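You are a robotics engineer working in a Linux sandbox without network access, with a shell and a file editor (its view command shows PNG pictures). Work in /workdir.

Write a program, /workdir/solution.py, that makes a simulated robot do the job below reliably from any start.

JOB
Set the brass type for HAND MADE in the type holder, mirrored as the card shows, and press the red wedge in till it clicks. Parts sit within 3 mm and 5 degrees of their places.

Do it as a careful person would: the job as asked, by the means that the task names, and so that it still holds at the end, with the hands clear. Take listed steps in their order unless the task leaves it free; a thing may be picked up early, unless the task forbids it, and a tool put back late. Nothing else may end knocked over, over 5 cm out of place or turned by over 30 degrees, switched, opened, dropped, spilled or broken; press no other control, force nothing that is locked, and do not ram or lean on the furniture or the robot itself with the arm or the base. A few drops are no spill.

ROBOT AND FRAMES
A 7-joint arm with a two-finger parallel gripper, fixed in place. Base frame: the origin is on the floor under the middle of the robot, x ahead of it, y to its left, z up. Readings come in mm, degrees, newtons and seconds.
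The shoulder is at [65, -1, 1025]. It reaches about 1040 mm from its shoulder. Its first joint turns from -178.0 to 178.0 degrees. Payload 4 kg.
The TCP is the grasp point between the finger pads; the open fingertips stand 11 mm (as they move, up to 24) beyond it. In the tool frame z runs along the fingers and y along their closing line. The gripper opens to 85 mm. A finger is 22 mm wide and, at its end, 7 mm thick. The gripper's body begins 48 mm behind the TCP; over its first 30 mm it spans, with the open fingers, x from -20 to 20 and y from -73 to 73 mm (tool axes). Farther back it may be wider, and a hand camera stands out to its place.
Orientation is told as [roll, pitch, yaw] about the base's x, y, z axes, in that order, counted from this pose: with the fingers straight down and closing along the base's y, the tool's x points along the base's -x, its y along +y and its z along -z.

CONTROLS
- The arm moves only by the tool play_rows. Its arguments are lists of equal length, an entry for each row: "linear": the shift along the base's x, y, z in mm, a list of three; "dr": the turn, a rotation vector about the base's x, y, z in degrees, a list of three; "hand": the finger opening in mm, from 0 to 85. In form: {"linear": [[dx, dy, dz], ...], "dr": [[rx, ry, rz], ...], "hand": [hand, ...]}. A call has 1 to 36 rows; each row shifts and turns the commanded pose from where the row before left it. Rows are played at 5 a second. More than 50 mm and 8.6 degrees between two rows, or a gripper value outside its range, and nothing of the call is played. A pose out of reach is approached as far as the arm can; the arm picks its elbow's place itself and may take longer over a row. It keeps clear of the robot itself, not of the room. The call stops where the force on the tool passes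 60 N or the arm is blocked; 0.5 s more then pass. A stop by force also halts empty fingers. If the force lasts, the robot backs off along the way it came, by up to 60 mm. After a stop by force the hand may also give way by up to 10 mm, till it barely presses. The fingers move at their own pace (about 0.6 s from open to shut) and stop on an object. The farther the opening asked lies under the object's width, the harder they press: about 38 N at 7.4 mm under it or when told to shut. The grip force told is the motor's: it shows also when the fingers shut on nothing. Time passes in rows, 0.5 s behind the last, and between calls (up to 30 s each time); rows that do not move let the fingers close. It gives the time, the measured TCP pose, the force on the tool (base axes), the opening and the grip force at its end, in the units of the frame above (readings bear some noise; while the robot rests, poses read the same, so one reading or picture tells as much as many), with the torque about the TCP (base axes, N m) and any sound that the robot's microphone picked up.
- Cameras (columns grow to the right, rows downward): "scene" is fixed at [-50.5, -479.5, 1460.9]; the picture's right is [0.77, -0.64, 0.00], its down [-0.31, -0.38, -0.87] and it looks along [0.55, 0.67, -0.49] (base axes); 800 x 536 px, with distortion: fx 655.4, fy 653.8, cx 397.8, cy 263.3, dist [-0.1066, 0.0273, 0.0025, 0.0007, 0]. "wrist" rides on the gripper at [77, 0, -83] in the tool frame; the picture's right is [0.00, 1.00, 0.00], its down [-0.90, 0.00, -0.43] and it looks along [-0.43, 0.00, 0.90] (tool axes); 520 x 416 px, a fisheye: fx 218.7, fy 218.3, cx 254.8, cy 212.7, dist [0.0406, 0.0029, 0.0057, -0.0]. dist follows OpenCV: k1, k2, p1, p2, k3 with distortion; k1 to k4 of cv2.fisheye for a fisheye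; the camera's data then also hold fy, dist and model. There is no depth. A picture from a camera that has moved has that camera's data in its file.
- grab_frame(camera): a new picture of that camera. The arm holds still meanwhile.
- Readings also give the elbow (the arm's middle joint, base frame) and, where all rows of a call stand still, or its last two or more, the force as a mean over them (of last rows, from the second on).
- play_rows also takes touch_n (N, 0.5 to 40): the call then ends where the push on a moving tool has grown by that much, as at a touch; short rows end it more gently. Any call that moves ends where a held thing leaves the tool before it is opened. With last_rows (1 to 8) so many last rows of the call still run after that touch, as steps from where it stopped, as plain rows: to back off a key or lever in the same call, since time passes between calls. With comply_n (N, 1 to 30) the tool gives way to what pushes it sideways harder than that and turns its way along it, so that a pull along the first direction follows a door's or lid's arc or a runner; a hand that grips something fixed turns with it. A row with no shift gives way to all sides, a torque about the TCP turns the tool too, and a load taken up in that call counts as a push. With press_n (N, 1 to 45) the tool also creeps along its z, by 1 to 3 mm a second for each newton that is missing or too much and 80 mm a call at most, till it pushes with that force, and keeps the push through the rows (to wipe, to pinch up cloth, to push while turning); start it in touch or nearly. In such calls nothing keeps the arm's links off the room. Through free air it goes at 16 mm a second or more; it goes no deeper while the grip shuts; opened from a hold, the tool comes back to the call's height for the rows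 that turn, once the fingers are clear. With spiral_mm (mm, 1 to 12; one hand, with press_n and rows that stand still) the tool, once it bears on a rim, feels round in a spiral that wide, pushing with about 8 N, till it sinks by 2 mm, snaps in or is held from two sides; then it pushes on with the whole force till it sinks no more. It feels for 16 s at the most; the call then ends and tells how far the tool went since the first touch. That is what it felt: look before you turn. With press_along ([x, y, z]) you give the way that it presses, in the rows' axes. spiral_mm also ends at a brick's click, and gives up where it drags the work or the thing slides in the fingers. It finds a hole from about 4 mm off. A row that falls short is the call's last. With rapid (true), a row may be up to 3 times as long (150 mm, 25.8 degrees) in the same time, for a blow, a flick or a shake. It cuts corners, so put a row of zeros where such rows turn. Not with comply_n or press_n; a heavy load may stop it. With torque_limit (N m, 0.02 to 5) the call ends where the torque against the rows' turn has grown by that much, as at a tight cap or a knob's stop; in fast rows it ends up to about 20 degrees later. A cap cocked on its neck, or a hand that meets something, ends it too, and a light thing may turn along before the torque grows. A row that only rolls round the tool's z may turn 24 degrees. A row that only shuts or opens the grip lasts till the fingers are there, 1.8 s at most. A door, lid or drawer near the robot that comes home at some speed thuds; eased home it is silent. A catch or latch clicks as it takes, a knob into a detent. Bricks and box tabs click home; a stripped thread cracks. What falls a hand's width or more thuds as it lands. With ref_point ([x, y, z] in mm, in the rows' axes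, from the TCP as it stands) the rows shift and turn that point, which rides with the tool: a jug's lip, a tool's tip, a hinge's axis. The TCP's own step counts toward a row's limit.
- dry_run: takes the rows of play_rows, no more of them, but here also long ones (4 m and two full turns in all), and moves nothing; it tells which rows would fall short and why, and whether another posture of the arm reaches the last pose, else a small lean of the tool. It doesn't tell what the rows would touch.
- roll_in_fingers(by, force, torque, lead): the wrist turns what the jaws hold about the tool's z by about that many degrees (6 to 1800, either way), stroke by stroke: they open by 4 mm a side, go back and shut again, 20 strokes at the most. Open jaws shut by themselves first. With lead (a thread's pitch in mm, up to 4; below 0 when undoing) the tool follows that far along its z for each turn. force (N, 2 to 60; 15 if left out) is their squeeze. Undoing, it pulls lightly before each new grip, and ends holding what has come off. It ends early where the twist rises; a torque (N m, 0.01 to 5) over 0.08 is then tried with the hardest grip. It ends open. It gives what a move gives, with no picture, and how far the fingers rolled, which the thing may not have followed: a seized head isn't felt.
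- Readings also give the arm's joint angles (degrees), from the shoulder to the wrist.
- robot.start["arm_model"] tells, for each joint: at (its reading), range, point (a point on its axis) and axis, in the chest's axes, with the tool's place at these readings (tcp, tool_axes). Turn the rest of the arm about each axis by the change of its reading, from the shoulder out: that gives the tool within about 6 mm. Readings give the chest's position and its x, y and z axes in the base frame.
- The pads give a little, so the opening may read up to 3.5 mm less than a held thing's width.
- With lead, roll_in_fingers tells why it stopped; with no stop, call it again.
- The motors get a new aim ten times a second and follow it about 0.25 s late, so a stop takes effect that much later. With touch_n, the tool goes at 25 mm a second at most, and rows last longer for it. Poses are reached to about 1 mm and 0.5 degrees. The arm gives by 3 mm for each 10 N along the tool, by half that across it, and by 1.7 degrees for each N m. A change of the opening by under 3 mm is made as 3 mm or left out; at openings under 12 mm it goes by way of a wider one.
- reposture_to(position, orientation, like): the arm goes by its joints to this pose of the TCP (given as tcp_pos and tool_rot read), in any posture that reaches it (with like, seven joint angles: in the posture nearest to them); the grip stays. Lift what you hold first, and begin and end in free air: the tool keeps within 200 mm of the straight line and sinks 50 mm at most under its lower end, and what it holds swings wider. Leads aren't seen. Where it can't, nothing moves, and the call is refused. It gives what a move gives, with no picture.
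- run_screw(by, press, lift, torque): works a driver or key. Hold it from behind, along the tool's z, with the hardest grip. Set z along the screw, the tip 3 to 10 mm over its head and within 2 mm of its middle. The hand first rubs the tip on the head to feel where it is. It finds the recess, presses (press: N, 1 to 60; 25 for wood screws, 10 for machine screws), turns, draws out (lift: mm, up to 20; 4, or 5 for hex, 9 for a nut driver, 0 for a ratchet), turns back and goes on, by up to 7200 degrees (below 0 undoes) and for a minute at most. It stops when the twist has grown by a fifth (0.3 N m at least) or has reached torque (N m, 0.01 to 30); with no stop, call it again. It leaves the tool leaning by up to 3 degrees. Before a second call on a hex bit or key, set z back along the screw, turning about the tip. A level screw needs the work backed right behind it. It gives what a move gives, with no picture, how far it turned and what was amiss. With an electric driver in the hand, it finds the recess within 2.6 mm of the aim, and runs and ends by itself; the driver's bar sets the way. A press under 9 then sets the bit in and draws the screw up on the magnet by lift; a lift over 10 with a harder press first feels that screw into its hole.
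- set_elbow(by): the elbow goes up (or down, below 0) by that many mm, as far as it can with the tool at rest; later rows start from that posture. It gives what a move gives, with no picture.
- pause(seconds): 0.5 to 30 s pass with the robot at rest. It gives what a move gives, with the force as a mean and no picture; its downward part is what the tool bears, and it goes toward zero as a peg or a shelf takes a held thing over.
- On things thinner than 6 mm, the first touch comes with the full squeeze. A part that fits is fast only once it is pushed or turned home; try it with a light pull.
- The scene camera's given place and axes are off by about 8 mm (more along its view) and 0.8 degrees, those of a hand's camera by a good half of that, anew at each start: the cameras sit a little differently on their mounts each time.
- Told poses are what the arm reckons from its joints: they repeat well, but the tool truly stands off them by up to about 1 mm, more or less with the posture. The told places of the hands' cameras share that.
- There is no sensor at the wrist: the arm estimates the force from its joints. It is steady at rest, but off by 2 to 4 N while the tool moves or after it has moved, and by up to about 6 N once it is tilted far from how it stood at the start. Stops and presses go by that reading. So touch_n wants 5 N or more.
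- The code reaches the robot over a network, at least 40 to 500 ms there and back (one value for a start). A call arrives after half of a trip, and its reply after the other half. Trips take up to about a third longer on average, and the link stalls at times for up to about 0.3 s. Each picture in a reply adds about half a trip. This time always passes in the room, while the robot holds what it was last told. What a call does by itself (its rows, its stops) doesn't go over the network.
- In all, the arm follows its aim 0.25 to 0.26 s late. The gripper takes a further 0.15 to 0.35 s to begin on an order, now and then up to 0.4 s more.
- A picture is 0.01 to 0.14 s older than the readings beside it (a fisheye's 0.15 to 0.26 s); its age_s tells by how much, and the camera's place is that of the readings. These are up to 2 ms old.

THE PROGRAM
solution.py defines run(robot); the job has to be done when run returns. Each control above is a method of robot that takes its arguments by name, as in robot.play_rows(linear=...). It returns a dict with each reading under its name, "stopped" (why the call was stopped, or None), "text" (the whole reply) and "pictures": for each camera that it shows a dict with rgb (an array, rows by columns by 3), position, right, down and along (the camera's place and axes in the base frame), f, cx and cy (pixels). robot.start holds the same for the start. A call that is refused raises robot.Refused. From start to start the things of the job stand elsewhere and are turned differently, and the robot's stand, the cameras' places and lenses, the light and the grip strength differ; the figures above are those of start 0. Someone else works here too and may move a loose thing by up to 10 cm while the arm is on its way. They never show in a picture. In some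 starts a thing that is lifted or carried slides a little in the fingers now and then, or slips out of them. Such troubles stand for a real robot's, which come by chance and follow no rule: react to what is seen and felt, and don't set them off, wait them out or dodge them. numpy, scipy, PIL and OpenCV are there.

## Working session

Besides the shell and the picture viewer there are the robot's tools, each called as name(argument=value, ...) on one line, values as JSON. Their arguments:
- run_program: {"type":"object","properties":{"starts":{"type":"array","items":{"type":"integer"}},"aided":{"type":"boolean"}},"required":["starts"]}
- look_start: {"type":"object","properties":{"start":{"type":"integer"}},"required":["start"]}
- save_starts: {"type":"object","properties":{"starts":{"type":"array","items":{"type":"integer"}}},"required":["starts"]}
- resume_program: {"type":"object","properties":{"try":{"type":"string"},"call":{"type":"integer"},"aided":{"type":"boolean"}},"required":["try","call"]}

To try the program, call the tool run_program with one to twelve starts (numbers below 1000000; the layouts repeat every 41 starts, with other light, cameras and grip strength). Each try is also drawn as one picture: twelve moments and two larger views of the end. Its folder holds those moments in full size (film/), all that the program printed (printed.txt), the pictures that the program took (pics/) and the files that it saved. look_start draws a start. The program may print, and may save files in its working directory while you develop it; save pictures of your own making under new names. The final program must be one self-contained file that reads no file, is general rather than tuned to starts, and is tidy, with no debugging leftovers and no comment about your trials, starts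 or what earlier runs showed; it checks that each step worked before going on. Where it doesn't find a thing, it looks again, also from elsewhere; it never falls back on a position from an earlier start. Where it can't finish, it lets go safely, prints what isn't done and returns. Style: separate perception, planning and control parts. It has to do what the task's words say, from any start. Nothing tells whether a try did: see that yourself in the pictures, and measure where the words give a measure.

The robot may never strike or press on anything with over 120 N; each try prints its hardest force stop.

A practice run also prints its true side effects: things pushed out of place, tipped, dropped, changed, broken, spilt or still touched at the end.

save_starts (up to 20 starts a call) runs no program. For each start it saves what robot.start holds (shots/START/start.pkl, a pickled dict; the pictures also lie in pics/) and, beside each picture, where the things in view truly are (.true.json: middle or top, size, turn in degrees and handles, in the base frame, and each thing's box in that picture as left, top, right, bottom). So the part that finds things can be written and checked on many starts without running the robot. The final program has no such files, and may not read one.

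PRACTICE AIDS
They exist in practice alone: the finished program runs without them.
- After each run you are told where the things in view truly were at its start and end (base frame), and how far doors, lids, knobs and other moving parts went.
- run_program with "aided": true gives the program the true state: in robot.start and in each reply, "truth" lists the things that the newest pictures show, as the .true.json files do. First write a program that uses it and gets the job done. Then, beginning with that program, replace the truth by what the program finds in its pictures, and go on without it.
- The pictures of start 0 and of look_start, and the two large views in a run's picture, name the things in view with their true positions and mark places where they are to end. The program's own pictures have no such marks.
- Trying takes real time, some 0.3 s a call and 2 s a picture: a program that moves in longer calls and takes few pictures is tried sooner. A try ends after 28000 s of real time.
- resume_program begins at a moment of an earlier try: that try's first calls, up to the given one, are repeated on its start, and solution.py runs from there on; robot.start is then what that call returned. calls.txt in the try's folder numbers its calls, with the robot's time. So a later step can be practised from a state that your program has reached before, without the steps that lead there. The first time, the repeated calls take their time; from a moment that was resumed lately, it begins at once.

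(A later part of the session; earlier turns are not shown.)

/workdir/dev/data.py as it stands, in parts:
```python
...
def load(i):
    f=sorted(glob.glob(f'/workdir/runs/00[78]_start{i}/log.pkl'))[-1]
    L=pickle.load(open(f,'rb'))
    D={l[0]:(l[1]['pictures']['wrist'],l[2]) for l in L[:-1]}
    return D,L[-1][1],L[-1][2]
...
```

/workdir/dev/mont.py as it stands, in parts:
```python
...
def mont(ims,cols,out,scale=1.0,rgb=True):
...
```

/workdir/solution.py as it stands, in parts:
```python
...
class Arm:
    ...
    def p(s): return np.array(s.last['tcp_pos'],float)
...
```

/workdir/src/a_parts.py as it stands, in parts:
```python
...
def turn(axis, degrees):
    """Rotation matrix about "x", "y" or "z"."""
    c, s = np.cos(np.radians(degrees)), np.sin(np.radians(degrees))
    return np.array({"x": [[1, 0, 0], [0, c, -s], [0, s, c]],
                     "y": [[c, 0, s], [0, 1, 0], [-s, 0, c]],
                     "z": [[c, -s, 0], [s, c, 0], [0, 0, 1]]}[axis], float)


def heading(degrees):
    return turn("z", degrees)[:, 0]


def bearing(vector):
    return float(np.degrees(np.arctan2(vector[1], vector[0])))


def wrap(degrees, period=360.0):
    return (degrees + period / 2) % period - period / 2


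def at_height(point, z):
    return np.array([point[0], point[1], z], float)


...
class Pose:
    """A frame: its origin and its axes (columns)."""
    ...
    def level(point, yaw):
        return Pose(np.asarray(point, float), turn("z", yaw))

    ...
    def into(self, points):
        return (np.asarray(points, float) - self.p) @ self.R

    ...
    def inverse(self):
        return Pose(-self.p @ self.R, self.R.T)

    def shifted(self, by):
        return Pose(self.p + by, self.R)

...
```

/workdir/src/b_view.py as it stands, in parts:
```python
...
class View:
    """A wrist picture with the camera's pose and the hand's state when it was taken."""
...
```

```bash
cd /workdir && cat src/b_view.py
```

```text
# ============================================================================
# Perception
# ============================================================================

class View:
    """A wrist picture with the camera's pose and the hand's state when it was taken."""

    def __init__(self, picture, tool, opening, mount=IDENTITY):
        axes = np.array([picture["right"], picture["down"], picture["along"]], float).T
        self.told = Pose(np.array(picture["position"], float), Rotation.from_matrix(axes).as_matrix())
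        self.camera = self.told @ mount
        self.tool, self.opening = tool, opening
        self.focal = np.array([picture["f"], picture.get("fy", picture["f"])], float)
        self.centre = np.array([picture["cx"], picture["cy"]], float)
        self.dist = np.array(picture["dist"], float)[:4]
        self.rgb = np.asarray(picture["rgb"], np.float32)
        self.level = float(np.median(self.rgb[:len(self.rgb) // 2]))
        self.grey = self.rgb[..., :2].mean(-1) / self.level
        red, green, blue = np.log(cv2.GaussianBlur(self.rgb, (0, 0), 0.7) + 0.04 * self.level + 1).transpose(2, 0, 1)
        self.warmth = red - blue            # high on wood and brass, low on steel and tray
        self.gold = 2 * green - red - blue  # high on brass, far below zero on red

    def pixels(self, points, camera=None):
        q = (camera or self.camera).into(points)
        r = np.hypot(q[..., 0], q[..., 1]) + 1e-9
        angle = np.arctan2(r, q[..., 2])
        bent = angle * np.polyval([*self.dist[::-1], 1.0], angle ** 2)
        return q[..., :2] * (bent / r)[..., None] * self.focal + self.centre

    def hit(self, pixel, z):
        """Where the ray of a pixel meets the height z."""
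        m = (np.asarray(pixel, float) - self.centre) / self.focal
        bent = angle = np.hypot(*m) + 1e-9
        for _ in range(8):
            angle = bent / np.polyval([*self.dist[::-1], 1.0], angle ** 2)
        ray = self.camera.R @ [*(m / bent * np.sin(angle)), np.cos(angle)]
        return self.camera.p + ray * (z - self.camera.p[2]) / ray[2]

    def sees(self, points):
        """Which points are inside the picture and not behind the gripper."""
        uv = self.pixels(points)
        rows, cols = self.grey.shape
        ok = ((uv > 2) & (uv < [cols - 3, rows - 3])).all(-1)
        ok &= np.linalg.norm(uv - self.centre, axis=-1) < 0.48 * cols
        eye, target = self.tool.into(self.camera.p), self.tool.into(points)
        for face in (FINGER_WIDTH / 2 + 2, -FINGER_WIDTH / 2):
            share = (eye[0] - face) / np.maximum(eye[0] - target[..., 0], 1e-6)
            _, y, z = np.moveaxis(eye + (target - eye) * share[..., None], -1, 0)
            on_finger = (z < fingertip(self.opening) + 2) & (np.abs(y) > self.opening / 2 - 1)
            ok &= ~((share < 1) & (on_finger | (z < -20)))
        return ok

    def sample(self, image, points):
        """The values of one of this view's images at points in the room."""
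        uv = self.pixels(points)
        where = [uv[..., 1], uv[..., 0]]
        if image.ndim == 2:
            return ndimage.map_coordinates(image, where, order=1, mode="nearest")
        return np.stack([ndimage.map_coordinates(c, where, order=1, mode="nearest")
                         for c in np.moveaxis(image, -1, 0)], -1)

    def slant(self, point):
        """The angle from the vertical at which a point is seen."""
        return float(np.degrees(np.arctan2(apart(point, self.camera.p), self.camera.p[2] - point[2])))


def standardised(values):
    values = values - values.mean(-1, keepdims=True)
    return values / (np.linalg.norm(values, axis=-1, keepdims=True) + 1e-9)


def peaks(score, least, spacing):
    """(row, column) of the local maxima over a least value, best first."""
    found = np.argwhere((score >= ndimage.maximum_filter(score, spacing)) & (score > least))
    return sorted(map(tuple, found), key=lambda rc: -score[rc])


def descend(misfit, steps, rounds=10):
    """Gauss-Newton from zero, with central differences of the given sizes."""
    steps = np.asarray(steps, float)
    x = np.zeros(len(steps))
    now = misfit(x)
    for _ in range(rounds):
        slopes = np.stack([(misfit(x + d) - misfit(x - d)) / 2 for d in np.diag(steps)], 1)
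        move = -np.linalg.lstsq(slopes, now, rcond=1e-3)[0]
        move /= max(1.0, np.abs(move).max() / 4)
        for share in (1.0, 0.4):
            then = misfit(x + share * move * steps)
            if then @ then < now @ now:
                break
        else:
            break
        x, now = x + share * move * steps, then
        if np.abs(share * move).max() < 0.08:
            break
    return x, float(now @ now)


# ---------------------------------------------------------------- drawing a part to compare it

@dataclass(frozen=True)
class Part:
    """A block or the wedge as it was seen; score is the share of the picture that it explains."""
    kind: str
    pose: Pose
    score: float = 1.0

    @property
    def middle(self):
        return self.pose.out([0, 0, (KNOB_TOP if self.kind == WEDGE else BODY_HEIGHT) / 2])

    @property
    def upright(self):
        return self.pose.R[2, 2] > 0.9


def rectangle(length, width, z):
    return np.array([[1, 1, 0], [-1, 1, 0], [-1, -1, 0], [1, -1, 0]]) * [length / 2, width / 2, 0] + z * UP


def circle(radius, z, corners=16):
    return np.array([radius * heading(360 * (k + 0.5) / corners) + z * UP for k in range(corners)])


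def walls(lower, upper):
    return [np.array([lower[k - 1], lower[k], upper[k], upper[k - 1]]) for k in range(4)]


def stroke_outlines(letter):
    """The letter's face as convex pieces."""
    half = np.array([WIDTH[letter] / 2 - STROKE, (LETTER_HEIGHT - STROKE) / 2])
    pieces = []
    for stroke in GLYPHS[letter]:
        corners = np.column_stack([np.array(stroke) * half, np.zeros(len(stroke))])
        for a, b in zip(corners, corners[1:]):
            square = np.abs(b - a)[:2].min() < 1e-6
            pen = rectangle(STROKE, STROKE, FACE_HEIGHT) if square else circle(0.52 * STROKE, FACE_HEIGHT, 8)
            pieces.append(np.vstack([a + pen, b + pen]))
    return pieces


class Shape:
    """A part as patches of one colour each: a convex body, and a crown (letter or knob) on it."""

    def __init__(self, kind):
        width = WIDTH[kind]
        self.height = FOOT_TOP if kind == WEDGE else BODY_HEIGHT
        top, bottom = rectangle(width, DEPTH, self.height), rectangle(width, DEPTH, 0)
        self.crown, self.face = [], []
        if kind == WEDGE:
            waist, bottom = rectangle(width, DEPTH, TAPER_TOP), rectangle(width - 4, DEPTH - 2, 0)
            self.body = walls(bottom, waist) + walls(waist, top) + [bottom[::-1], top]
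            self.crown = [[np.vstack([circle(NECK_RADIUS, FOOT_TOP), circle(NECK_RADIUS, NECK_TOP)])],
                          [np.vstack([circle(KNOB_RADIUS, NECK_TOP), circle(KNOB_RADIUS, KNOB_TOP - 0.4)])]]
            self.face = [circle(KNOB_RADIUS - 0.8, KNOB_TOP)]
        else:
            self.body = walls(bottom, top) + [bottom[::-1], top]
            if kind != BLANK:
                self.body.append(rectangle(width - 1.0, DEPTH - 1.0, BODY_HEIGHT))
                self.face = stroke_outlines(kind)
                self.crown = [[np.vstack([piece, piece - (FACE_HEIGHT - BODY_HEIGHT) * UP]) for piece in self.face]]
        self.normals = [np.cross(face[1] - face[0], face[2] - face[1]) for face in self.body]

    def patches(self, eye):
        """Lists of convex pieces, in the order in which to paint them for an eye in the part's frame."""
        body = [[face] if (eye - face[0]) @ normal > 0 else [] for face, normal in zip(self.body, self.normals)]
        if eye[2] > self.height:
            return body + self.crown + [self.face if self.face and eye[2] > self.face[0][0, 2] else []]
        return [[]] + self.crown[::-1] + body


shape_of = lru_cache(None)(Shape)


class Window:
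    """The piece of a picture around a part, against which drawings of parts are compared."""
    FINE = 5

    def __init__(self, view, outline, margin, behind=()):
        """outline: points that the window holds; behind: other patches to paint first."""
        self.view = view
        uv = view.pixels(outline)
        limit = np.array(view.grey.shape[::-1])
        self.corner = np.clip(np.floor(uv.min(0) - margin - 4).astype(int), 0, limit - 8)
        self.size = np.clip(np.ceil(uv.max(0) + margin + 5).astype(int), self.corner + 8, limit) - self.corner
        self.backdrop = np.zeros(self.size[::-1] * self.FINE, np.uint8)
        inside = self.shrunk(self.painted([[outline]], IDENTITY) > 0) > 0.5
        self.mask = ndimage.distance_transform_edt(~inside) <= margin
        self.backdrop = self.painted(behind, IDENTITY)
        self.first = len(behind) + 1
        (left, top), (width, height) = self.corner, self.size
        colours = view.rgb[top:top + height, left:left + width][self.mask] / view.level
        self.colours = colours @ np.array([[0.4, 0.4, 0.2], [0.8, 0.0, -0.8], [-0.5, 1.0, -0.5]]).T
        self.colours -= self.colours.mean(0)
        self.colours /= np.linalg.norm(self.colours) + 1e-9
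        self.ramps = (np.argwhere(self.mask) - self.size[::-1] / 2) / self.size.max()

    def painted(self, patches, pose, first=1):
        labels = self.backdrop.copy()
        pieces = [(label, piece) for label, patch in enumerate(patches, first) for piece in patch]
        if pieces:
            uv = self.view.pixels(pose.out(np.vstack([piece for _, piece in pieces])))
            uv = np.round(((uv - self.corner + 0.5) * self.FINE - 0.5) * 16).astype(np.int32)
            at = 0
            for label, piece in pieces:
                cv2.fillConvexPoly(labels, cv2.convexHull(uv[at:at + len(piece)]), label, cv2.LINE_8, 4)
                at += len(piece)
        return labels

    def shrunk(self, fine):
        return cv2.resize(fine.view(np.uint8) * np.uint8(255), tuple(self.size), interpolation=cv2.INTER_AREA) / 255.0

    def misfit(self, kind, pose, blur=0.9):
        """What is left of the picture when each patch gets the colour that suits it best."""
        patches = shape_of(kind).patches(pose.into(self.view.camera.p))
        labels = self.painted(patches, pose, self.first)
        used = list(range(self.first)) + [k for k, patch in enumerate(patches, self.first) if patch]
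        cover = np.stack([cv2.GaussianBlur(self.shrunk(labels == k), (0, 0), blur)[self.mask] for k in used], 1)
        basis = np.column_stack([cover, cover[:, :1] * self.ramps])
        colours = np.linalg.solve(basis.T @ basis + 0.3 * np.eye(basis.shape[1]), basis.T @ self.colours)
        return (basis @ colours - self.colours).ravel()

    def fit(self, kind, pose_of, steps, rounds=10):
        """The best of the poses pose_of(x), from x = 0 on; the picture's blur is fitted along."""
        def misfit(x):
            return self.misfit(kind, pose_of(x[:-1]), 0.9 * np.exp(np.clip(x[-1], -1, 0.8)))
        x, left = descend(misfit, [*steps, 0.15], rounds)
        return Part(kind, pose_of(x[:-1]), 1 - left)

    def fit_level(self, part, rounds=10):
        """The part, shifted and turned on what it rests on."""
        own = Pose(part.pose.p - part.middle, part.pose.R)
        middle = Pose(part.middle, np.eye(3))
        return self.fit(part.kind, lambda x: middle.nudged(*x) @ own, [0.3, 0.3, 2.0], rounds)


def corners_of(part, lowest=0.0):
    """The corners of the box round a part, from a height of its own on."""
    top = {WEDGE: KNOB_TOP, BLANK: BODY_HEIGHT}.get(part.kind, FACE_HEIGHT)
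    return part.pose.out(np.vstack([rectangle(WIDTH[part.kind], DEPTH, z) for z in (lowest, top)]))


def refine(view, part, lowest=0.0, margin=3):
    """A part's pose, fitted from a guess that is within about 2 mm."""
    for _ in range(3):
        before, part = part, Window(view, corners_of(part, lowest), margin).fit_level(part)
        if apart(before.middle, part.middle) < 0.7:
            break
    return part


# ---------------------------------------------------------------- reading letters

GLYPH_STEP, GLYPH_REACH = 0.75, 15


@lru_cache(None)
def glyph_bank():
    """Every letter at every tenth degree, seen square on: names, zero-mean shades and masks."""
    size, fine = 2 * GLYPH_REACH + 1, 4
    axis = span(GLYPH_REACH * GLYPH_STEP, GLYPH_STEP)
    points = grid(axis, axis).reshape(-1, 3)
    names, shades, masks = [], [], []
    for letter in GLYPHS:
        pieces = stroke_outlines(letter)
        for yaw in range(0, 180 if letter in TWO_WAY else 360, 10):
            image = np.zeros((size * fine,) * 2, np.float32)
            for piece in pieces:
                xy = (piece @ turn("z", yaw).T)[:, :2] / GLYPH_STEP * fine + (size * fine - 1) / 2
                cv2.fillConvexPoly(image, cv2.convexHull(np.round(xy).astype(np.int32)), 1.0)
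            image = cv2.GaussianBlur(cv2.resize(image, (size, size), interpolation=cv2.INTER_AREA), (0, 0), 1.0)
            mask = (np.abs(points @ turn("z", yaw))[:, :2] <= [WIDTH[letter] / 2 - 1.0, LETTER_HEIGHT / 2 + 0.3]).all(1)
            shade = np.zeros(size * size)
            shade[mask] = standardised(image.ravel()[mask])
            names.append((letter, yaw))
            shades.append(shade)
            masks.append(mask)
    return names, np.array(shades, np.float32), np.array(masks, np.float32)


def letter_guesses(view, face, radius, letters=GLYPHS):
    """Blocks whose letters may be near the middle of a face (a pose with z out of it), best first."""
    names, shades, masks = glyph_bank()
    chosen = [k for k, (letter, _) in enumerate(names) if letter in letters]
    shades, masks = shades[chosen], masks[chosen]
    axis = span(radius + GLYPH_REACH * GLYPH_STEP, GLYPH_STEP)
    image = view.sample(view.grey, face.out(grid(axis, axis)))
    windows = np.lib.stride_tricks.sliding_window_view(image, (2 * GLYPH_REACH + 1,) * 2)
    shifts = len(windows)
    windows = windows.reshape(shifts * shifts, -1)
    count = masks.sum(1)
    spread = windows ** 2 @ masks.T - (windows @ masks.T) ** 2 / count
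    scores = windows @ shades.T / np.sqrt(np.maximum(spread, 0) + count * (0.1 * image.mean()) ** 2)
    guesses = []
    for k in np.argsort(-scores.max(0))[:60]:
        letter, yaw = names[chosen[k]]
        period = 180 if letter in TWO_WAY else 360
        if all(letter != other or abs(wrap(yaw - known, period)) > 35 for other, known, _ in guesses):
            row, col = divmod(int(scores[:, k].argmax()), shifts)
            pose = face @ Pose.level([axis[col + GLYPH_REACH], axis[row + GLYPH_REACH], -FACE_HEIGHT], yaw)
            guesses.append((letter, yaw, Part(letter, pose, float(scores[:, k].max()))))
    return [part for _, _, part in guesses]


def best_of(view, guesses, keep=3):
    """The guess that explains most of the picture around them all, fitted."""
    window = Window(view, np.vstack([corners_of(guess) for guess in guesses]), 2)
    guesses = sorted(guesses, key=lambda guess: np.sum(window.misfit(guess.kind, guess.pose) ** 2))
    return refine(view, max((window.fit_level(guess, 4) for guess in guesses[:keep]), key=lambda part: part.score))


def brass_patch(view, near, z, radius):
    """The rectangle round the brass-coloured patch at a place: middle, length, width, yaw of its length."""
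    step = 0.5
    axis = span(radius + 22, step)
    points = grid(axis, axis) + at_height(near, z)
    image = view.sample(view.gold, points) + 0.4 * np.minimum(view.sample(view.warmth, points), 1.5)
    image = cv2.GaussianBlur(image - np.median(image), (0, 0), 1.5)
    image[np.hypot(*np.meshgrid(axis, axis)) > radius + 20] = 0
    core = np.where(np.hypot(*np.meshgrid(axis, axis)) <= radius, cv2.GaussianBlur(image, (0, 0), 6), 0)
    peak = np.unravel_index(core.argmax(), core.shape)
    labels, _ = ndimage.label(image > 0.5 * core[peak])
    if core[peak] < 0.08 or not labels[peak]:
        return None
    (x, y), (length, width), yaw = cv2.minAreaRect(points[labels == labels[peak]][:, :2].astype(np.float32))
    return np.array([x, y, z]), max(length, width), min(length, width), yaw + (90 if width > length else 0)


def read_block(view, near, floor, radius=8.0, kinds=(*GLYPHS, BLANK)):
    """The upright block that shows near a place on a floor, or None."""
    guesses = []
    if set(kinds) & set(GLYPHS):
        guesses = letter_guesses(view, Pose.level(at_height(near, floor + FACE_HEIGHT), 0), radius, kinds)[:8]
        guesses = [guess for guess in guesses if guess.score > 0.4]
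    patch = brass_patch(view, near, floor + BODY_HEIGHT / 2, radius) if BLANK in kinds else None
    if patch:
        guesses += [Part(BLANK, Pose.level(at_height(patch[0], floor), yaw)) for yaw in range(0, 180, 30)]
    return best_of(view, guesses) if guesses else None


# ---------------------------------------------------------------- spots of colour

def top_view(view, z, step, slant=50.0):
    """A level grid at height z under the camera, and which of its points are in view."""
    reach = (view.camera.p[2] - z) * np.tan(np.radians(slant))
    axis = span(reach, step)
    points = grid(axis, axis) + at_height(view.camera.p, z)
    return points, view.sees(points) & (np.hypot(*np.meshgrid(axis, axis)) < reach)


def spot_contrast(image, step, inner, outer):
    """By how much small spots exceed the brighter part of the ring around them."""
    smooth = cv2.GaussianBlur(image, (0, 0), inner / step)
    ring = [ndimage.shift(smooth, heading(a)[:2] * outer / step, order=0, mode="nearest") for a in range(0, 360, 30)]
    return smooth - np.sort(ring, 0)[-3]


def brass_spots(view, z):
    """Places at height z where something of a block's size and colour shows."""
    step = 2.0
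    points, seen = top_view(view, z, step)
    gold = spot_contrast(view.sample(view.gold, points), step, 4.0, 24.0)
    warmth = spot_contrast(view.sample(view.warmth, points), step, 4.0, 24.0)
    score = np.where(seen & (gold > 0.02), gold + 0.4 * warmth, 0)
    return [points[rc] for rc in peaks(score, 0.13, 11)]


def red_spots(view, z):
    """Places at height z where something of the knob's size and colour shows."""
    step = 1.5
    points, seen = top_view(view, z, step)
    red = spot_contrast(-view.sample(view.gold, points), step, 3.0, 18.0)
    return [points[rc] for rc in peaks(np.where(seen, red, 0), 0.25, 15)]


def bench_height(first, second):
    """The height at which two views from different places agree best."""
    middle = (first.camera.p + second.camera.p) / 2

    def agreement(z):
        reach = 0.6 * (middle[2] - z)
        points = grid(span(reach, reach / 70), span(reach, reach / 70)) + at_height(middle, z)
        seen = first.sees(points) & second.sees(points)
        detail = []
        for view in (first, second):
            image = np.log(view.sample(view.grey, points) + 0.1)
            fine = cv2.GaussianBlur(image, (0, 0), 1) - cv2.GaussianBlur(image, (0, 0), 4)
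            detail.append(standardised(np.tanh(fine[seen] / 0.03)))
        return float(detail[0] @ detail[1]) if seen.sum() > 2000 else -1.0

    rough = max(middle[2] - np.geomspace(150, 600, 70), key=agreement)
    return float(max(rough + span(8, 1), key=agreement))


def calibrate_mount(views, sightings, face_z):
    """The camera's true seat on the hand, from letters that were seen from several sides.

    sightings are (view index, letter index, pixel). Returns the correction of the told camera
    pose, the letters' height and each sighting's remaining error in pixels. A shift along the
    tool can't be told from a change of that height, and is left for a touch to settle.
    """
    which, letter, pixel = (np.array(column) for column in zip(*sightings))
    places = np.array([np.median([views[v].hit(uv, face_z)[:2] for v, uv in zip(which[letter == k], pixel[letter == k])], 0)
                       for k in range(letter.max() + 1)])
    across = views[0].told.R.T @ views[0].tool.R[:, :2]

    def mount_of(x):
        return Pose(across @ x[:2], Rotation.from_rotvec(x[2:5], degrees=True).as_matrix())

    def errors(x):
        points = np.column_stack([places + x[6:].reshape(-1, 2), np.full(len(places), face_z + x[5])])
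        mount, out = mount_of(x), np.zeros(pixel.shape)
        for v, view in enumerate(views):
            rows = which == v
            out[rows] = view.pixels(points[letter[rows]], view.told @ mount) - pixel[rows]
        return out.ravel()

    x = least_squares(errors, np.zeros(6 + places.size)).x
    x = least_squares(errors, x, loss="cauchy", f_scale=0.4).x
    return mount_of(x), face_z + x[5], np.linalg.norm(errors(x).reshape(-1, 2), axis=1)
```

```bash
cd /workdir && cat dev/lib.py dev/data.py dev/base.py dev/e3.py dev/t1.py dev/mont.py
```

```text
import sys; sys.path.insert(0,'/workdir/dev')
import glob
exec(''.join(open(f).read() for f in sorted(glob.glob('/workdir/src/*.py'))))
from data import *; from mont import mont
def toolpose(r): return Pose(np.array(r['tcp_pos'],float),Rotation.from_euler('xyz',r['tool_rot'],degrees=True).as_matrix()@TOOL_DOWN)
def mk(d,mount=IDENTITY): return View(d[0],toolpose(d[1]),d[1]['grip_width'],mount)
def tname(t): return t['name'].split()[1].upper() if 'letter' in t['name'] else ' '
import pickle,glob,numpy as np
def load(i):
    f=sorted(glob.glob(f'/workdir/runs/00[78]_start{i}/log.pkl'))[-1]
    L=pickle.load(open(f,'rb'))
    D={l[0]:(l[1]['pictures']['wrist'],l[2]) for l in L[:-1]}
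    return D,L[-1][1],L[-1][2]
STARTS=[0,2,5,10,15,24,31,39,37,32,23,28]
import numpy as np, cv2, pickle, time
from scipy.spatial.transform import Rotation as Rot
R0=np.diag([-1.,1.,-1.])
def rpy(r): return Rot.from_euler('xyz',r,degrees=True).as_matrix()@R0
def Rz(a): return Rot.from_euler('z',a,degrees=True).as_matrix()
def Ry(a): return Rot.from_euler('y',a,degrees=True).as_matrix()
def ori(yaw,pitch=0): return Rz(yaw)@Ry(pitch)@R0
class Arm:
    def __init__(s,robot):
        s.r=robot; s.last=robot.start; s.hand=85.; s.log=[]
    @property
    def p(s): return np.array(s.last['tcp_pos'],float)
    @property
    def R(s): return rpy(s.last['tool_rot'])
    def move(s,p=None,R=None,hand=None,step=40,rstep=8,settle=1,**kw):
        p=s.p if p is None else np.array(p,float); R=s.R if R is None else R
        if hand is not None: s.hand=hand
        d=p-s.p; rv=Rot.from_matrix(R@s.R.T).as_rotvec(degrees=True)
        n=max(1,int(np.ceil(max(np.linalg.norm(d)/step,np.linalg.norm(rv)/rstep))))
        L=[(d/n).tolist()]*n+[[0,0,0]]*settle; D=[(rv/n).tolist()]*n+[[0,0,0]]*settle
        for i in range(0,len(L),36):
            s.last=s.r.play_rows(linear=L[i:i+36],dr=D[i:i+36],hand=[s.hand]*len(L[i:i+36]),**kw)
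            if s.last['stopped']: break
        return s.last
    def snap(s,tag,cam='wrist'):
        r=s.r.grab_frame(camera=cam)
        s.log.append((tag,r,dict(s.last)))
        return r
    def save(s): pickle.dump(s.log,open('log.pkl','wb'))
def find(truth,name): return [t for t in truth if t['name']==name]
CAM=np.array([77.,0,-83])
def go(a,p,yaw,pitch=0,hand=None):
    y0=getattr(a,'yaw',0.); n=int(np.ceil(abs(yaw-y0)/120)); p0=a.p
    for k in range(1,n):
        a.move(p0+(np.array(p)-p0)*k/n,ori(y0+(yaw-y0)*k/n,0),hand)
    a.yaw=yaw
    return a.move(p,ori(yaw,pitch),hand,settle=2)
def camat(a,c,yaw,pitch=0):
    return go(a,np.array(c)-ori(yaw,pitch)@CAM,yaw,pitch)
def azim(p): return np.degrees(np.arctan2(p[1],p[0]-60))
def run(robot):
    a=Arm(robot); T={}
    def upd(r):
        for t in r.get('truth',[]): T[t['name']+str(t['centre'])]=t
    upd(robot.start)
    z=a.p[2]
    for k,az in enumerate((80,50,20)):
        p=np.array([60,0,z])+Rz(az)[:,0]*480
        go(a,p,az-90); upd(a.snap(f's{k}'))
    L=list(T.values())
    h=find(L,'type holder')[0]; w=find(L,'locking wedge')[0]
    B=[b for b in L if 'block' in b['name']]
    c=np.mean([b['centre'] for b in B],0); c[2]=0; az=azim(c)
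    for k,(dy,z) in enumerate([(-45,1000),(-135,1000),(-225,1000),(-315,1000),(-270,960),(-90,960)]):
        go(a,c+[0,0,z],az+dy); upd(a.snap(f't{k}'))
    if abs(robot.start['tcp_pos'][0]-131.4)<0.2:
        for b in B:
            camat(a,[b['centre'][0],b['centre'][1]+12,985],-90,-25); a.snap('b_'+b['name'])
        go(a,c+[0,0,1000],-90)
        for d in ([0.3,0,0],[0,0.3,0],[0,0,-0.3],[0,0,0.7],[-0.7,0,0]):
            o=[]
            for k in range(7):
                r=a.last=robot.play_rows(linear=[d,[0,0,0]],dr=[[0,0,0]]*2,hand=[85,85]); o.append(r['tcp_pos'])
            print(d,o)
    go(a,a.p+[0,0,80],a.yaw)
    hy=h['yaw']; u=Rz(hy)[:,0]; c=np.array(h['centre'])-u*55; c[2]=0
    if hy>90: hy-=180; u=-u
    go(a,c+[0,0,1060],hy)
    for k,(off,z) in enumerate([(50,1000),(60,975),(20,975)]):
        go(a,c+u*off+[0,0,z],hy); upd(a.snap(f'h{k}'))
    go(a,a.p+[0,0,80],hy)
    c=np.array(w['centre']); c[2]=0
    camat(a,c+[0,0,1130],hy)
    camat(a,c+[0,0,1040],hy); upd(a.snap('w0'))
    go(a,a.p+[0,0,80],hy)
    a.log.append(('truth',list(T.values()),robot.start))
    a.save()
from lib import *
import time
for i in STARTS:
    D,T,S=load(i); B=[t for t in T if 'block' in t['name']]
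    views=[mk(D[f't{k}']) for k in range(6)]+[mk(D[k]) for k in ('w0',)]; sight=[]; bad=[]; sc=[]; ye=[]; t0=time.time()
    for v,view in enumerate(views):
        for k,b in enumerate(B):
            c=at_height(b['centre'],913)
            if view.slant(c)>38 or not view.sees(c+np.array([[12,12,0],[-12,12,0],[12,-12,0],[-12,-12,0]])).all(): continue
            r=read_block(view,c,890,11); sc.append(r.score); e=wrap(r.pose.yaw-b['yaw'],180 if r.kind in TWO_WAY else 360)
            if r.kind!=tname(b) or abs(e)>5: bad.append('%s>%s e%.0f s%.2f sl%.0f'%(tname(b),r.kind,e,r.score,view.slant(c))); continue
            ye.append(e)
    t1=time.time()
    print(i,'n',len(sc),'score',np.percentile(sc,[0,10,50]).round(2),'%.2fs'%((t1-t0)/len(sc)),'yaw err %.2f %.2f'%(np.mean(ye),np.std(ye)),bad)
import sys,cv2,numpy as np
def mont(ims,cols,out,scale=1.0,rgb=True):
    ims=[cv2.resize(i,None,fx=scale,fy=scale,interpolation=cv2.INTER_CUBIC) if scale!=1 else i for i in ims]
    ims=[np.dstack([i]*3) if i.ndim==2 else i for i in ims]
    h=max(i.shape[0] for i in ims);w=max(i.shape[1] for i in ims)
    rows=(len(ims)+cols-1)//cols
    W=np.zeros((rows*h,cols*w,3),np.uint8)
    for k,i in enumerate(ims): W[(k//cols)*h:(k//cols)*h+i.shape[0],(k%cols)*w:(k%cols)*w+i.shape[1]]=np.clip(i,0,255)
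    cv2.imwrite(out,W[...,::-1] if rgb else W)
```

View /workdir/start0/pics/000_scene.png

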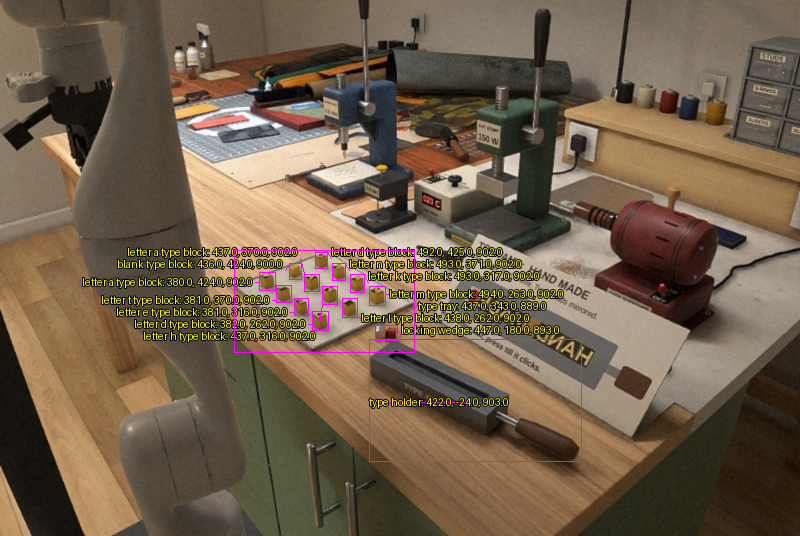

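```bash
cd /workdir/dev && cat > v1.py <<'E'
from lib import *
ims=[]
for i in [0,5,15,37]:
    D,T,S=load(i)
    for k in ('s1','s2','h0'): ims.append(D[k][0]['rgb'])
mont(ims,3,'/workdir/pics/m.png')
E
python v1.py
```

```text
(no output)
```

View /workdir/pics/m.png

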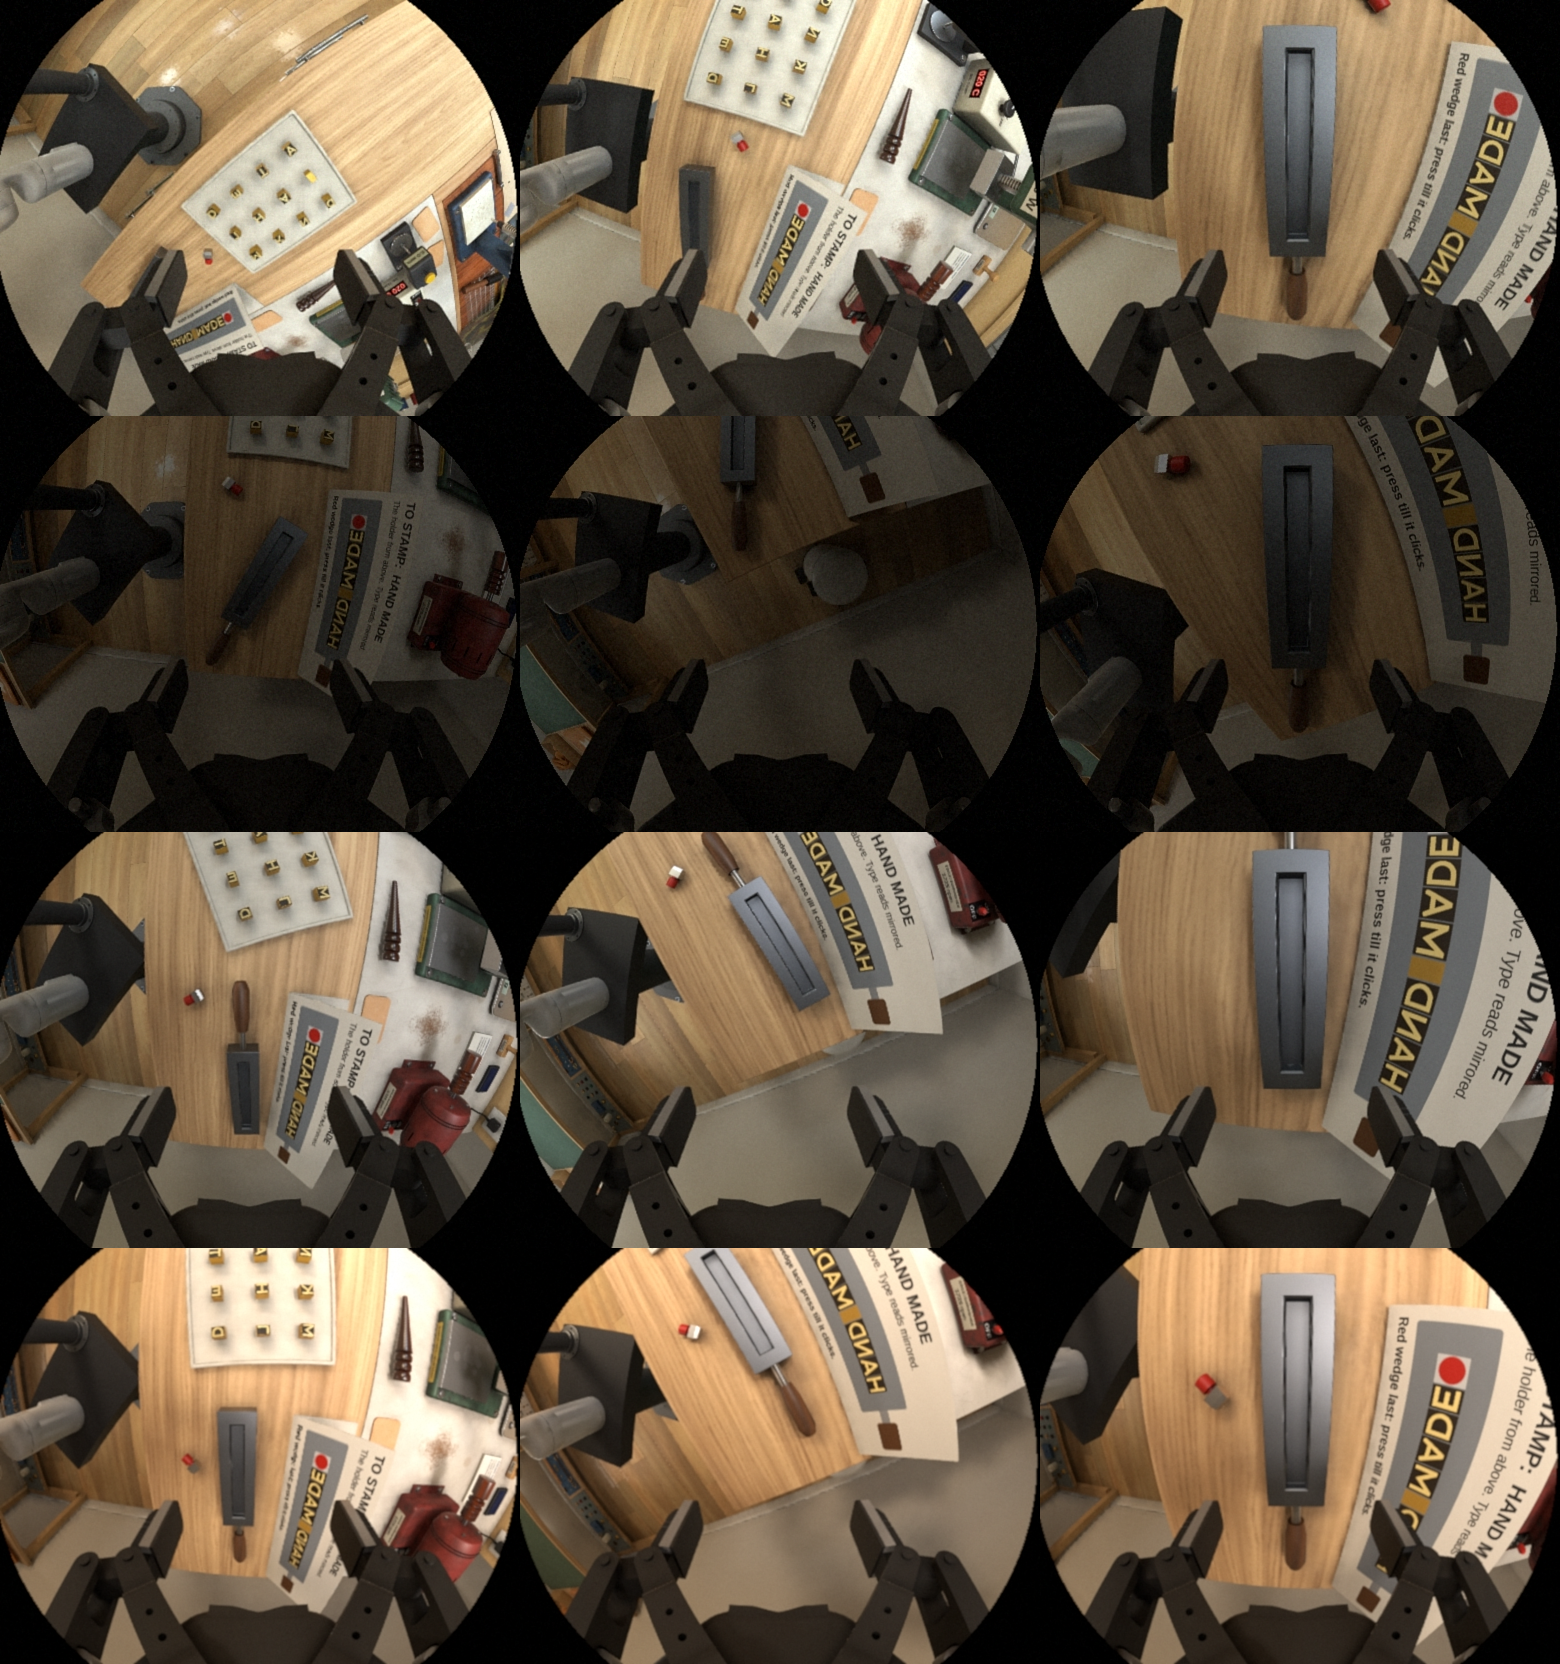

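```bash
cd /workdir/dev && python - <<'E'
from lib import *
D,T,S=load(0)
for t in T:
    if 'block' not in t['name'] or 'h ' in t['name']: print(t)
print({k:v for k,v in S.items() if k not in('pictures','truth','arm_model','text')})
print(D['h0'][1]['text'])
E
ls ../runs/007_start0; cat ../runs/007_start0/calls.txt | head -8
```

```text
{'name': 'type holder', 'centre': [422.0, -24.0, 903.0], 'size': [298.0, 52.0, 36.0], 'yaw': -79.0, 'tilt': 0, 'foot_top_z': [885.0, 921.0]}
{'name': 'letter h type block', 'centre': [437.0, 316.0, 902.0], 'size': [15.0, 17.0, 23.0], 'yaw': -87.0, 'tilt': 0, 'foot_top_z': [890.0, 913.0]}
{'name': 'locking wedge', 'centre': [447.0, 180.0, 893.0], 'size': [16.0, 17.0, 31.0], 'yaw': -42.0, 'tilt': 92, 'foot_top_z': [885.0, 901.0]}
{'name': 'type tray', 'centre': [437.0, 343.0, 889.0], 'size': [250.0, 200.0, 9.0], 'yaw': -90.0, 'tilt': 0, 'foot_top_z': [885.0, 894.0]}
{'name': 'gauge lift key', 'centre': [697.0, 505.0, 1003.0], 'handles': [[697.0, 505.0, 1009.0]], 'moves': 'slides', 'axis': [0.0, 0.0, -1.0], 'now': -0.0, 'shut_open': [0.0, 16.0]}
{'name': 'setting card', 'centre': [586.0, -10.0, 945.0], 'size': [360.0, 105.0, 121.0], 'yaw': -89.0, 'tilt': 0, 'foot_top_z': [885.0, 1006.0]}
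{'name': 'luggage tag blank', 'centre': [685.0, 130.0, 887.0], 'size': [54.0, 90.0, 4.0], 'yaw': 2.0, 'tilt': 0, 'foot_top_z': [885.0, 889.0]}
{'name': 'wooden edge slicker', 'centre': [677.0, 304.0, 897.0], 'size': [135.0, 28.0, 28.0], 'yaw': -88.0, 'tilt': 6, 'foot_top_z': [875.0, 918.0]}
{'name': 'burnisher switch', 'centre': [777.0, -75.0, 956.0], 'handles': [[776.0, -75.0, 959.0]], 'moves': 'turns', 'axis': [0.0, 1.0, 0.0], 'pivot': [784.0, -75.0, 941.0], 'now': -0.0, 'shut_open': [0.0, 50.0]}
{'stopped': None, 'clock': 0.0, 'tcp_pos': [131.4, 352.3, 1151.8], 'tool_rot': [0.0, 0.0, 0.0], 'ft_force': [0.0, 0.0, 0.0], 'moment': [0.0, 0.0, 0.0], 'grip_width': 85.3, 'grip_force': 0.0, 'joint angles': [77.8, 6.3, -0.6, 80.4, 0.1, 93.3, 101.6], 'elbow': [75.2, 44.0, 1443.1], 'chest position': [0.2, 0.0, 1024.9], 'chest axes': [[1.0, -0.0002, 0.0], [0.0002, 1.0, 0.0], [0.0, 0.0, 1.0]]}
clock: 105.4
tcp_pos: [420.9, -18.8, 999.6]
tool_rot: [0.0, -0.2, -79.0]
ft_force: [-2.0, 1.1, 0.6]
mean force: [-1.58, 0.32, -0.02]
moment: [0.0, -0.32, 0.0]
grip_width: 85.3
grip_force: 0.1
joint angles: [26.4, 11.0, 35.2, 105.1, -6.7, 66.1, 112.1]
elbow: [138.0, 31.1, 1437.0]
joints allow a turn about the tool's z of: [350.0, -70.0]
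chest position: [0.2, 0.0, 1024.9]
chest axes: [[1.0, 0.0, 0.0], [0.0, 1.0, 0.0], [0.0, 0.0, 1.0]]
calls.txt
film
film.png
log.pkl
pics
printed.txt
solution.py
1 1.8 s play_rows
2 2.1 s grab_frame
3 4.7 s play_rows
4 4.9 s grab_frame
5 7.5 s play_rows
6 7.7 s grab_frame
7 10.7 s play_rows
8 10.9 s grab_frame
```

```bash
cd /workdir && cat > src/f_arm.py <<'E'


# ============================================================================
# Control
# ============================================================================

class Trouble(Exception):
    """A step did not work out."""


class Arm:
    """Straight moves, guarded moves and pictures, on top of the robot's calls."""
    ROWS, ROW_TURN = 36, 8.0

    def __init__(self, robot):
        self.robot = robot
        self.mount = IDENTITY
        self.sounds = ""
        self.note(robot.start)
        self.aim, self.hand = self.pose, OPEN

    def note(self, reply):
        rotation = Rotation.from_euler("xyz", reply["tool_rot"], degrees=True).as_matrix()
        self.pose = Pose(np.array(reply["tcp_pos"], float), rotation @ TOOL_DOWN)
        self.opening = float(reply["grip_width"])
        self.force = np.array(reply.get("mean force", reply["ft_force"]), float)
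        self.sounds += reply["text"]

    def play(self, poses, **options):
        """One row for each pose. Returns why the robot stopped, or None."""
        for first in range(0, len(poses), self.ROWS):
            way = [self.aim] + poses[first:first + self.ROWS]
            reply = self.robot.play_rows(**rows_along(way, self.hand), **options)
            self.note(reply)
            self.aim = way[-1]
            if reply["stopped"]:
                self.aim = nearest_on(way, self.pose)
                return reply["stopped"]
        return None

    def go(self, *targets, step=35.0, hand=None):
        """Through free air."""
        self.hand = self.hand if hand is None else hand
        stopped = self.play(way_through([self.aim, *targets], step, self.ROW_TURN) + [targets[-1]])
        if stopped:
            raise Trouble(f"the arm {stopped}")

    def feel(self, target, force=8.0, step=4.0):
        """Toward a target until something is touched. Returns whether it was."""
        return bool(self.play(way_through([self.aim, target], step, 2.0), touch_n=force))

    def grip(self, opening):
        self.hand = opening
        self.play([self.aim] * 3)

    def look(self):
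        picture = self.robot.grab_frame(camera="wrist")["pictures"]["wrist"]
        return View(picture, self.pose, self.opening, self.mount)
E
cat > src/c_hand.py <<'E'


# ---------------------------------------------------------------- the hand

OPEN, SHUT = 85.0, 0.0
FINGER_WIDTH = 22.0
TOOL_DOWN = np.diag([-1.0, 1.0, -1.0])
CAMERA_ON_TOOL = np.array([77.0, 0.0, -83.0])
SHOULDER = np.array([65.0, 0.0, 1025.0])


def fingertip(opening):
    """How far the fingertips stand beyond the TCP; they swing on links."""
    return float(np.sqrt(57.15 ** 2 - (opening / 2 - 5.3) ** 2) - 33.0)


def tool_at(point, yaw, pitch=0.0):
    """The tool with its camera trailing the heading yaw; a pitch over 0 raises the camera."""
    return Pose(np.asarray(point, float), turn("z", yaw) @ turn("y", pitch) @ TOOL_DOWN)


def tool_yaw(tool):
    """The tool's heading, counted so that the wrist never passes its stop (heading outward)."""
    inward = bearing(tool.p - SHOULDER) - 180
    return inward + wrap(bearing(tool.R[:, 1]) - 90 - inward)
E
cat > src/e_plan.py <<'E'


# ============================================================================
# Planning
# ============================================================================

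def way_through(poses, step, turn_step):
    """Poses at most a step apart, on straight lines through the given ones (without the first)."""
    way = []
    for a, b in zip(poses, poses[1:]):
        yaw, swing = tool_yaw(a), tool_yaw(b) - tool_yaw(a)
        lean = turn("z", -yaw) @ a.R
        tilt = Rotation.from_matrix(turn("z", -yaw - swing) @ b.R @ lean.T).as_rotvec(degrees=True)
        count = int(np.ceil(max(np.linalg.norm(b.p - a.p) / step, np.hypot(swing, np.linalg.norm(tilt)) / turn_step, 1)))
        for share in np.arange(1, count + 1) / count:
            tilted = Rotation.from_rotvec(share * tilt, degrees=True).as_matrix()
            way.append(Pose(a.p + share * (b.p - a.p), turn("z", yaw + share * swing) @ tilted @ lean))
    return way


def rows_along(way, hand):
    pairs = list(zip(way, way[1:]))
    return {"linear": [(b.p - a.p).tolist() for a, b in pairs],
            "dr": [Rotation.from_matrix(b.R @ a.R.T).as_rotvec(degrees=True).tolist() for a, b in pairs],
            "hand": [float(hand)] * len(pairs)}


def nearest_on(way, pose):
    """The pose on a way that the tool has got to."""
    choices = []
    for a, b in zip(way, way[1:]):
        line = b.p - a.p
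        share = np.clip((pose.p - a.p) @ line / (line @ line + 1e-9), 0, 1)
        turned = Rotation.from_matrix(b.R @ a.R.T).as_rotvec() * share
        choices.append(Pose(a.p + share * line, Rotation.from_rotvec(turned).as_matrix() @ a.R))

    def gap(choice):
        return np.linalg.norm(choice.p - pose.p) + 40 * np.linalg.norm(choice.R - pose.R)

    best = min(choices, key=gap)
    return best if gap(best) < 5 else pose
E
cat > dev/m1.py <<'E'


import pickle
LOG=[]
class Spy:
    def __init__(s,r): s.r=r; s.start=r.start; s.Refused=r.Refused; s.T={}; s.last=r.start; s.up(r.start)
    def up(s,x):
        if 'truth' in x: s.now=x['truth']
    def __getattr__(s,n):
        def f(**k):
            x=getattr(s.r,n)(**k); s.up(x)
            if n=='grab_frame': LOG.append((s.tag,x['pictures']['wrist'],s.last,x.get('truth')))
            elif 'tcp_pos' in x: s.last=x
            return x
        return f
def run(robot):
    robot=Spy(robot); a=Arm(robot)
    def snap(tag): robot.tag=tag; a.look(); return robot.now
    def say(t): print(t,a.pose.p.round(1),'aim',a.aim.p.round(1),'F',a.force.round(1),'w',a.opening,[l for l in robot.last['text'].split('\n') if 'sound' in l or 'hear' in l])
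    def get(T,n): return [t for t in T if t['name']==n]
    try:
        a.go(tool_at([430,200,1100],-90)); T=snap('all')
        h=get(T,'type holder')[0]; H=Pose.level(at_height(np.array(h['centre'])-55*heading(h['yaw']),921),h['yaw'])
        blocks=[t for t in T if 'block' in t['name']]
        end=SLOT_LENGTH/2
        for L in TEXT:
            b=get(blocks,'blank type block' if L==' ' else f'letter {L.lower()} type block')[0]; blocks.remove(b)
            w=WIDTH[L]; P=Pose.level(at_height(b['centre'],890),b['yaw'])
            opts=[P@tool_at([w/2-0.5-11,0,12.5+24],f) for f in (0,180)]
            G=min(opts,key=lambda g:abs(tool_yaw(g)-bearing(g.p-SHOULDER)+150))
            hold=G.inverse()@P
            a.go(Pose(at_height(a.aim.p,995),a.aim.R),Pose(at_height(G.p,995),G.R),G.shifted(35*UP),hand=40); snap('hover'+L)
            t=a.feel(G); a.grip(SHUT); say(f'{L} grip {t}')
            a.go(G.shifted(35*UP)); snap('held'+L)
            D=H@Pose.level([end-w/2-3,0,-9],0)@hold.inverse()
            a.go(Pose(at_height(G.p,985),G.R),Pose(at_height(D.p,985),D.R)); snap('over'+L)
            a.go(D.shifted(14*UP))
            t=a.feel(D.shifted(-4*UP),7,1.0); say(f'  down {t}')
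            a.go(a.aim.shifted(2.0*UP)); say('  eased')
            t=a.feel(a.aim.shifted(5*H.R[:,0]),6,0.7); say(f'  slid {t} {H.into(a.pose.p).round(1)}')
            a.grip(30); a.go(a.aim.shifted(35*UP)); T=snap('set'+L)
            print('   ',[(t['name'][7],H.into(t['centre']).round(1).tolist()[:2],t['foot_top_z'][0]) for t in T if 'block' in t['name'] and abs(H.into(t['centre'])[1])<9][-2:],get(T,'type holder')[0]['centre'])
            end-=w
        # wedge
        a.go(Pose(at_height(a.aim.p,1000),a.aim.R),tool_at([430,200,1050],-90)); T=snap('all')
        w=get(T,'locking wedge')[0]; u=heading(w['yaw']); c=np.array(w['centre'])
        G=tool_at(at_height(c-u*6,885+24+2.5),w['yaw'])
        a.go(Pose(at_height(G.p,1000),G.R),G.shifted(35*UP),hand=40); snap('hoverW')
        t=a.feel(G); a.grip(SHUT); say(f'W grip {t}')
        a.go(G.shifted(60*UP)); snap('heldW')
        spot=np.array([437,400,890.]); yaw=-90   # foot bottom at spot, knob toward +y
        G=tool_at(spot-heading(yaw)*9.5+UP*26.5,yaw+180)
        a.go(Pose(at_height(G.p,a.aim.p[2]),G.R),G.shifted(6*UP)); t=a.feel(G.shifted(-2*UP),7,1); say(f'laid {t}')
        a.go(a.aim.shifted(1.5*UP)); a.grip(40); a.go(a.aim.shifted(50*UP)); T=snap('laid'); print(get(T,'locking wedge'))
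        R=tool_at([0,0,0],yaw,50).R
        corner=spot-heading(yaw)*18.5+UP*1.5
        G=Pose(corner-R@np.array([-11,0,24]),R)
        a.go(tool_at(G.p+60*UP,yaw),G.shifted(40*UP)); snap('tilthover')
        t=a.feel(G); a.grip(SHUT); say(f'tilt grip {t}'); snap('tiltheld')
        W=Pose(spot+8*UP,turn('z',yaw)@turn('y',-92)); hold=G.inverse()@W
        D=Pose.level(spot,yaw)@hold.inverse()
        a.go(G.shifted(20*UP),D.shifted(20*UP),D.shifted(5*UP)); T=snap('turned'); print(get(T,'locking wedge'))
        t=a.feel(D.shifted(-3*UP),7,1); say(f'stood {t} {D.p}')
        a.go(a.aim.shifted(1.5*UP)); a.grip(40); a.go(a.aim.shifted(50*UP),tool_at(spot+UP*80,yaw)); T=snap('stood'); print(get(T,'locking wedge'))
    finally:
        pickle.dump(LOG,open('log.pkl','wb'))
E
sed -i 's/corner-R@np.array(\[-11,0,24\])/corner-R@np.array([11*np.sign(-R[2,0]),0,24])/' dev/m1.py
cat src/*.py dev/m1.py > solution.py; python -c "
exec(open('solution.py').read())
print(tool_at([0,0,0],0,50).R.round(2), tool_at([0,0,0],0,50).out(CAMERA_ON_TOOL))"
```

```text
[[-0.64  0.   -0.77]
 [ 0.    1.    0.  ]
 [ 0.77  0.   -0.64]] [ 14.08704283   0.         112.33679372]
```

```bash
cd /workdir && python - <<'E'
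s=open('dev/m1.py').read()
s=s.replace("yaw=-90   #","yaw=90   #").replace("spot-heading(yaw)*9.5+UP*26.5,yaw+180","spot+heading(yaw)*9.5+UP*26.5,yaw").replace("corner=spot-heading(yaw)*18.5","corner=spot+heading(yaw)*18.5").replace("turn('y',-92)","turn('y',92)").replace("D=Pose.level(spot,yaw)@hold","D=Pose.level(spot,yaw+180)@hold").replace("a.go(G.shifted(20*UP),D.shifted(20*UP),D.shifted(5*UP))","a.go(G.shifted(70*UP),D.shifted(70*UP),D.shifted(5*UP))").replace("tool_at(spot+UP*80,yaw))","tool_at(spot+UP*80,yaw+180))")
s=s.replace("""    finally:""","""        w=get(T,'locking wedge')[0]; P=Pose.level(at_height(w['centre'],890),yaw+180)
        G=P@tool_at([8-0.5-11,0,17.5+24],0); hold=G.inverse()@P
        a.go(G.shifted(35*UP)); snap('hoverW2')
        t=a.feel(G); a.grip(SHUT); say(f'W grip {t}')
        a.go(G.shifted(35*UP)); snap('heldW2')
        D=H@Pose.level([-SLOT_LENGTH/2+8,0,-9],0)@hold.inverse()
        a.go(Pose(at_height(G.p,995),G.R),Pose(at_height(D.p,995),D.R)); snap('overW')
        a.go(D.shifted(14*UP))
        t=a.feel(D.shifted(-4*UP),7,1.0); say(f'  down {t}')
        a.grip(30); a.go(a.aim.shifted(35*UP)); T=snap('setW'); print(get(T,'locking wedge'))
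        a.go(tool_at(H.out([-SLOT_LENGTH/2+8,0,24+31+3]),H.yaw),hand=SHUT)
        for k in range(24):
            a.play([a.aim.shifted(-UP)]*2); say('press')
            if a.force[2]>45: break
        a.go(a.aim.shifted(40*UP)); a.grip(85); T=snap('end'); print(get(T,'locking wedge'))
    finally:""")
open('dev/m1.py','w').write(s)
E
cat src/*.py dev/m1.py > solution.py
```

```text
(no output)
```

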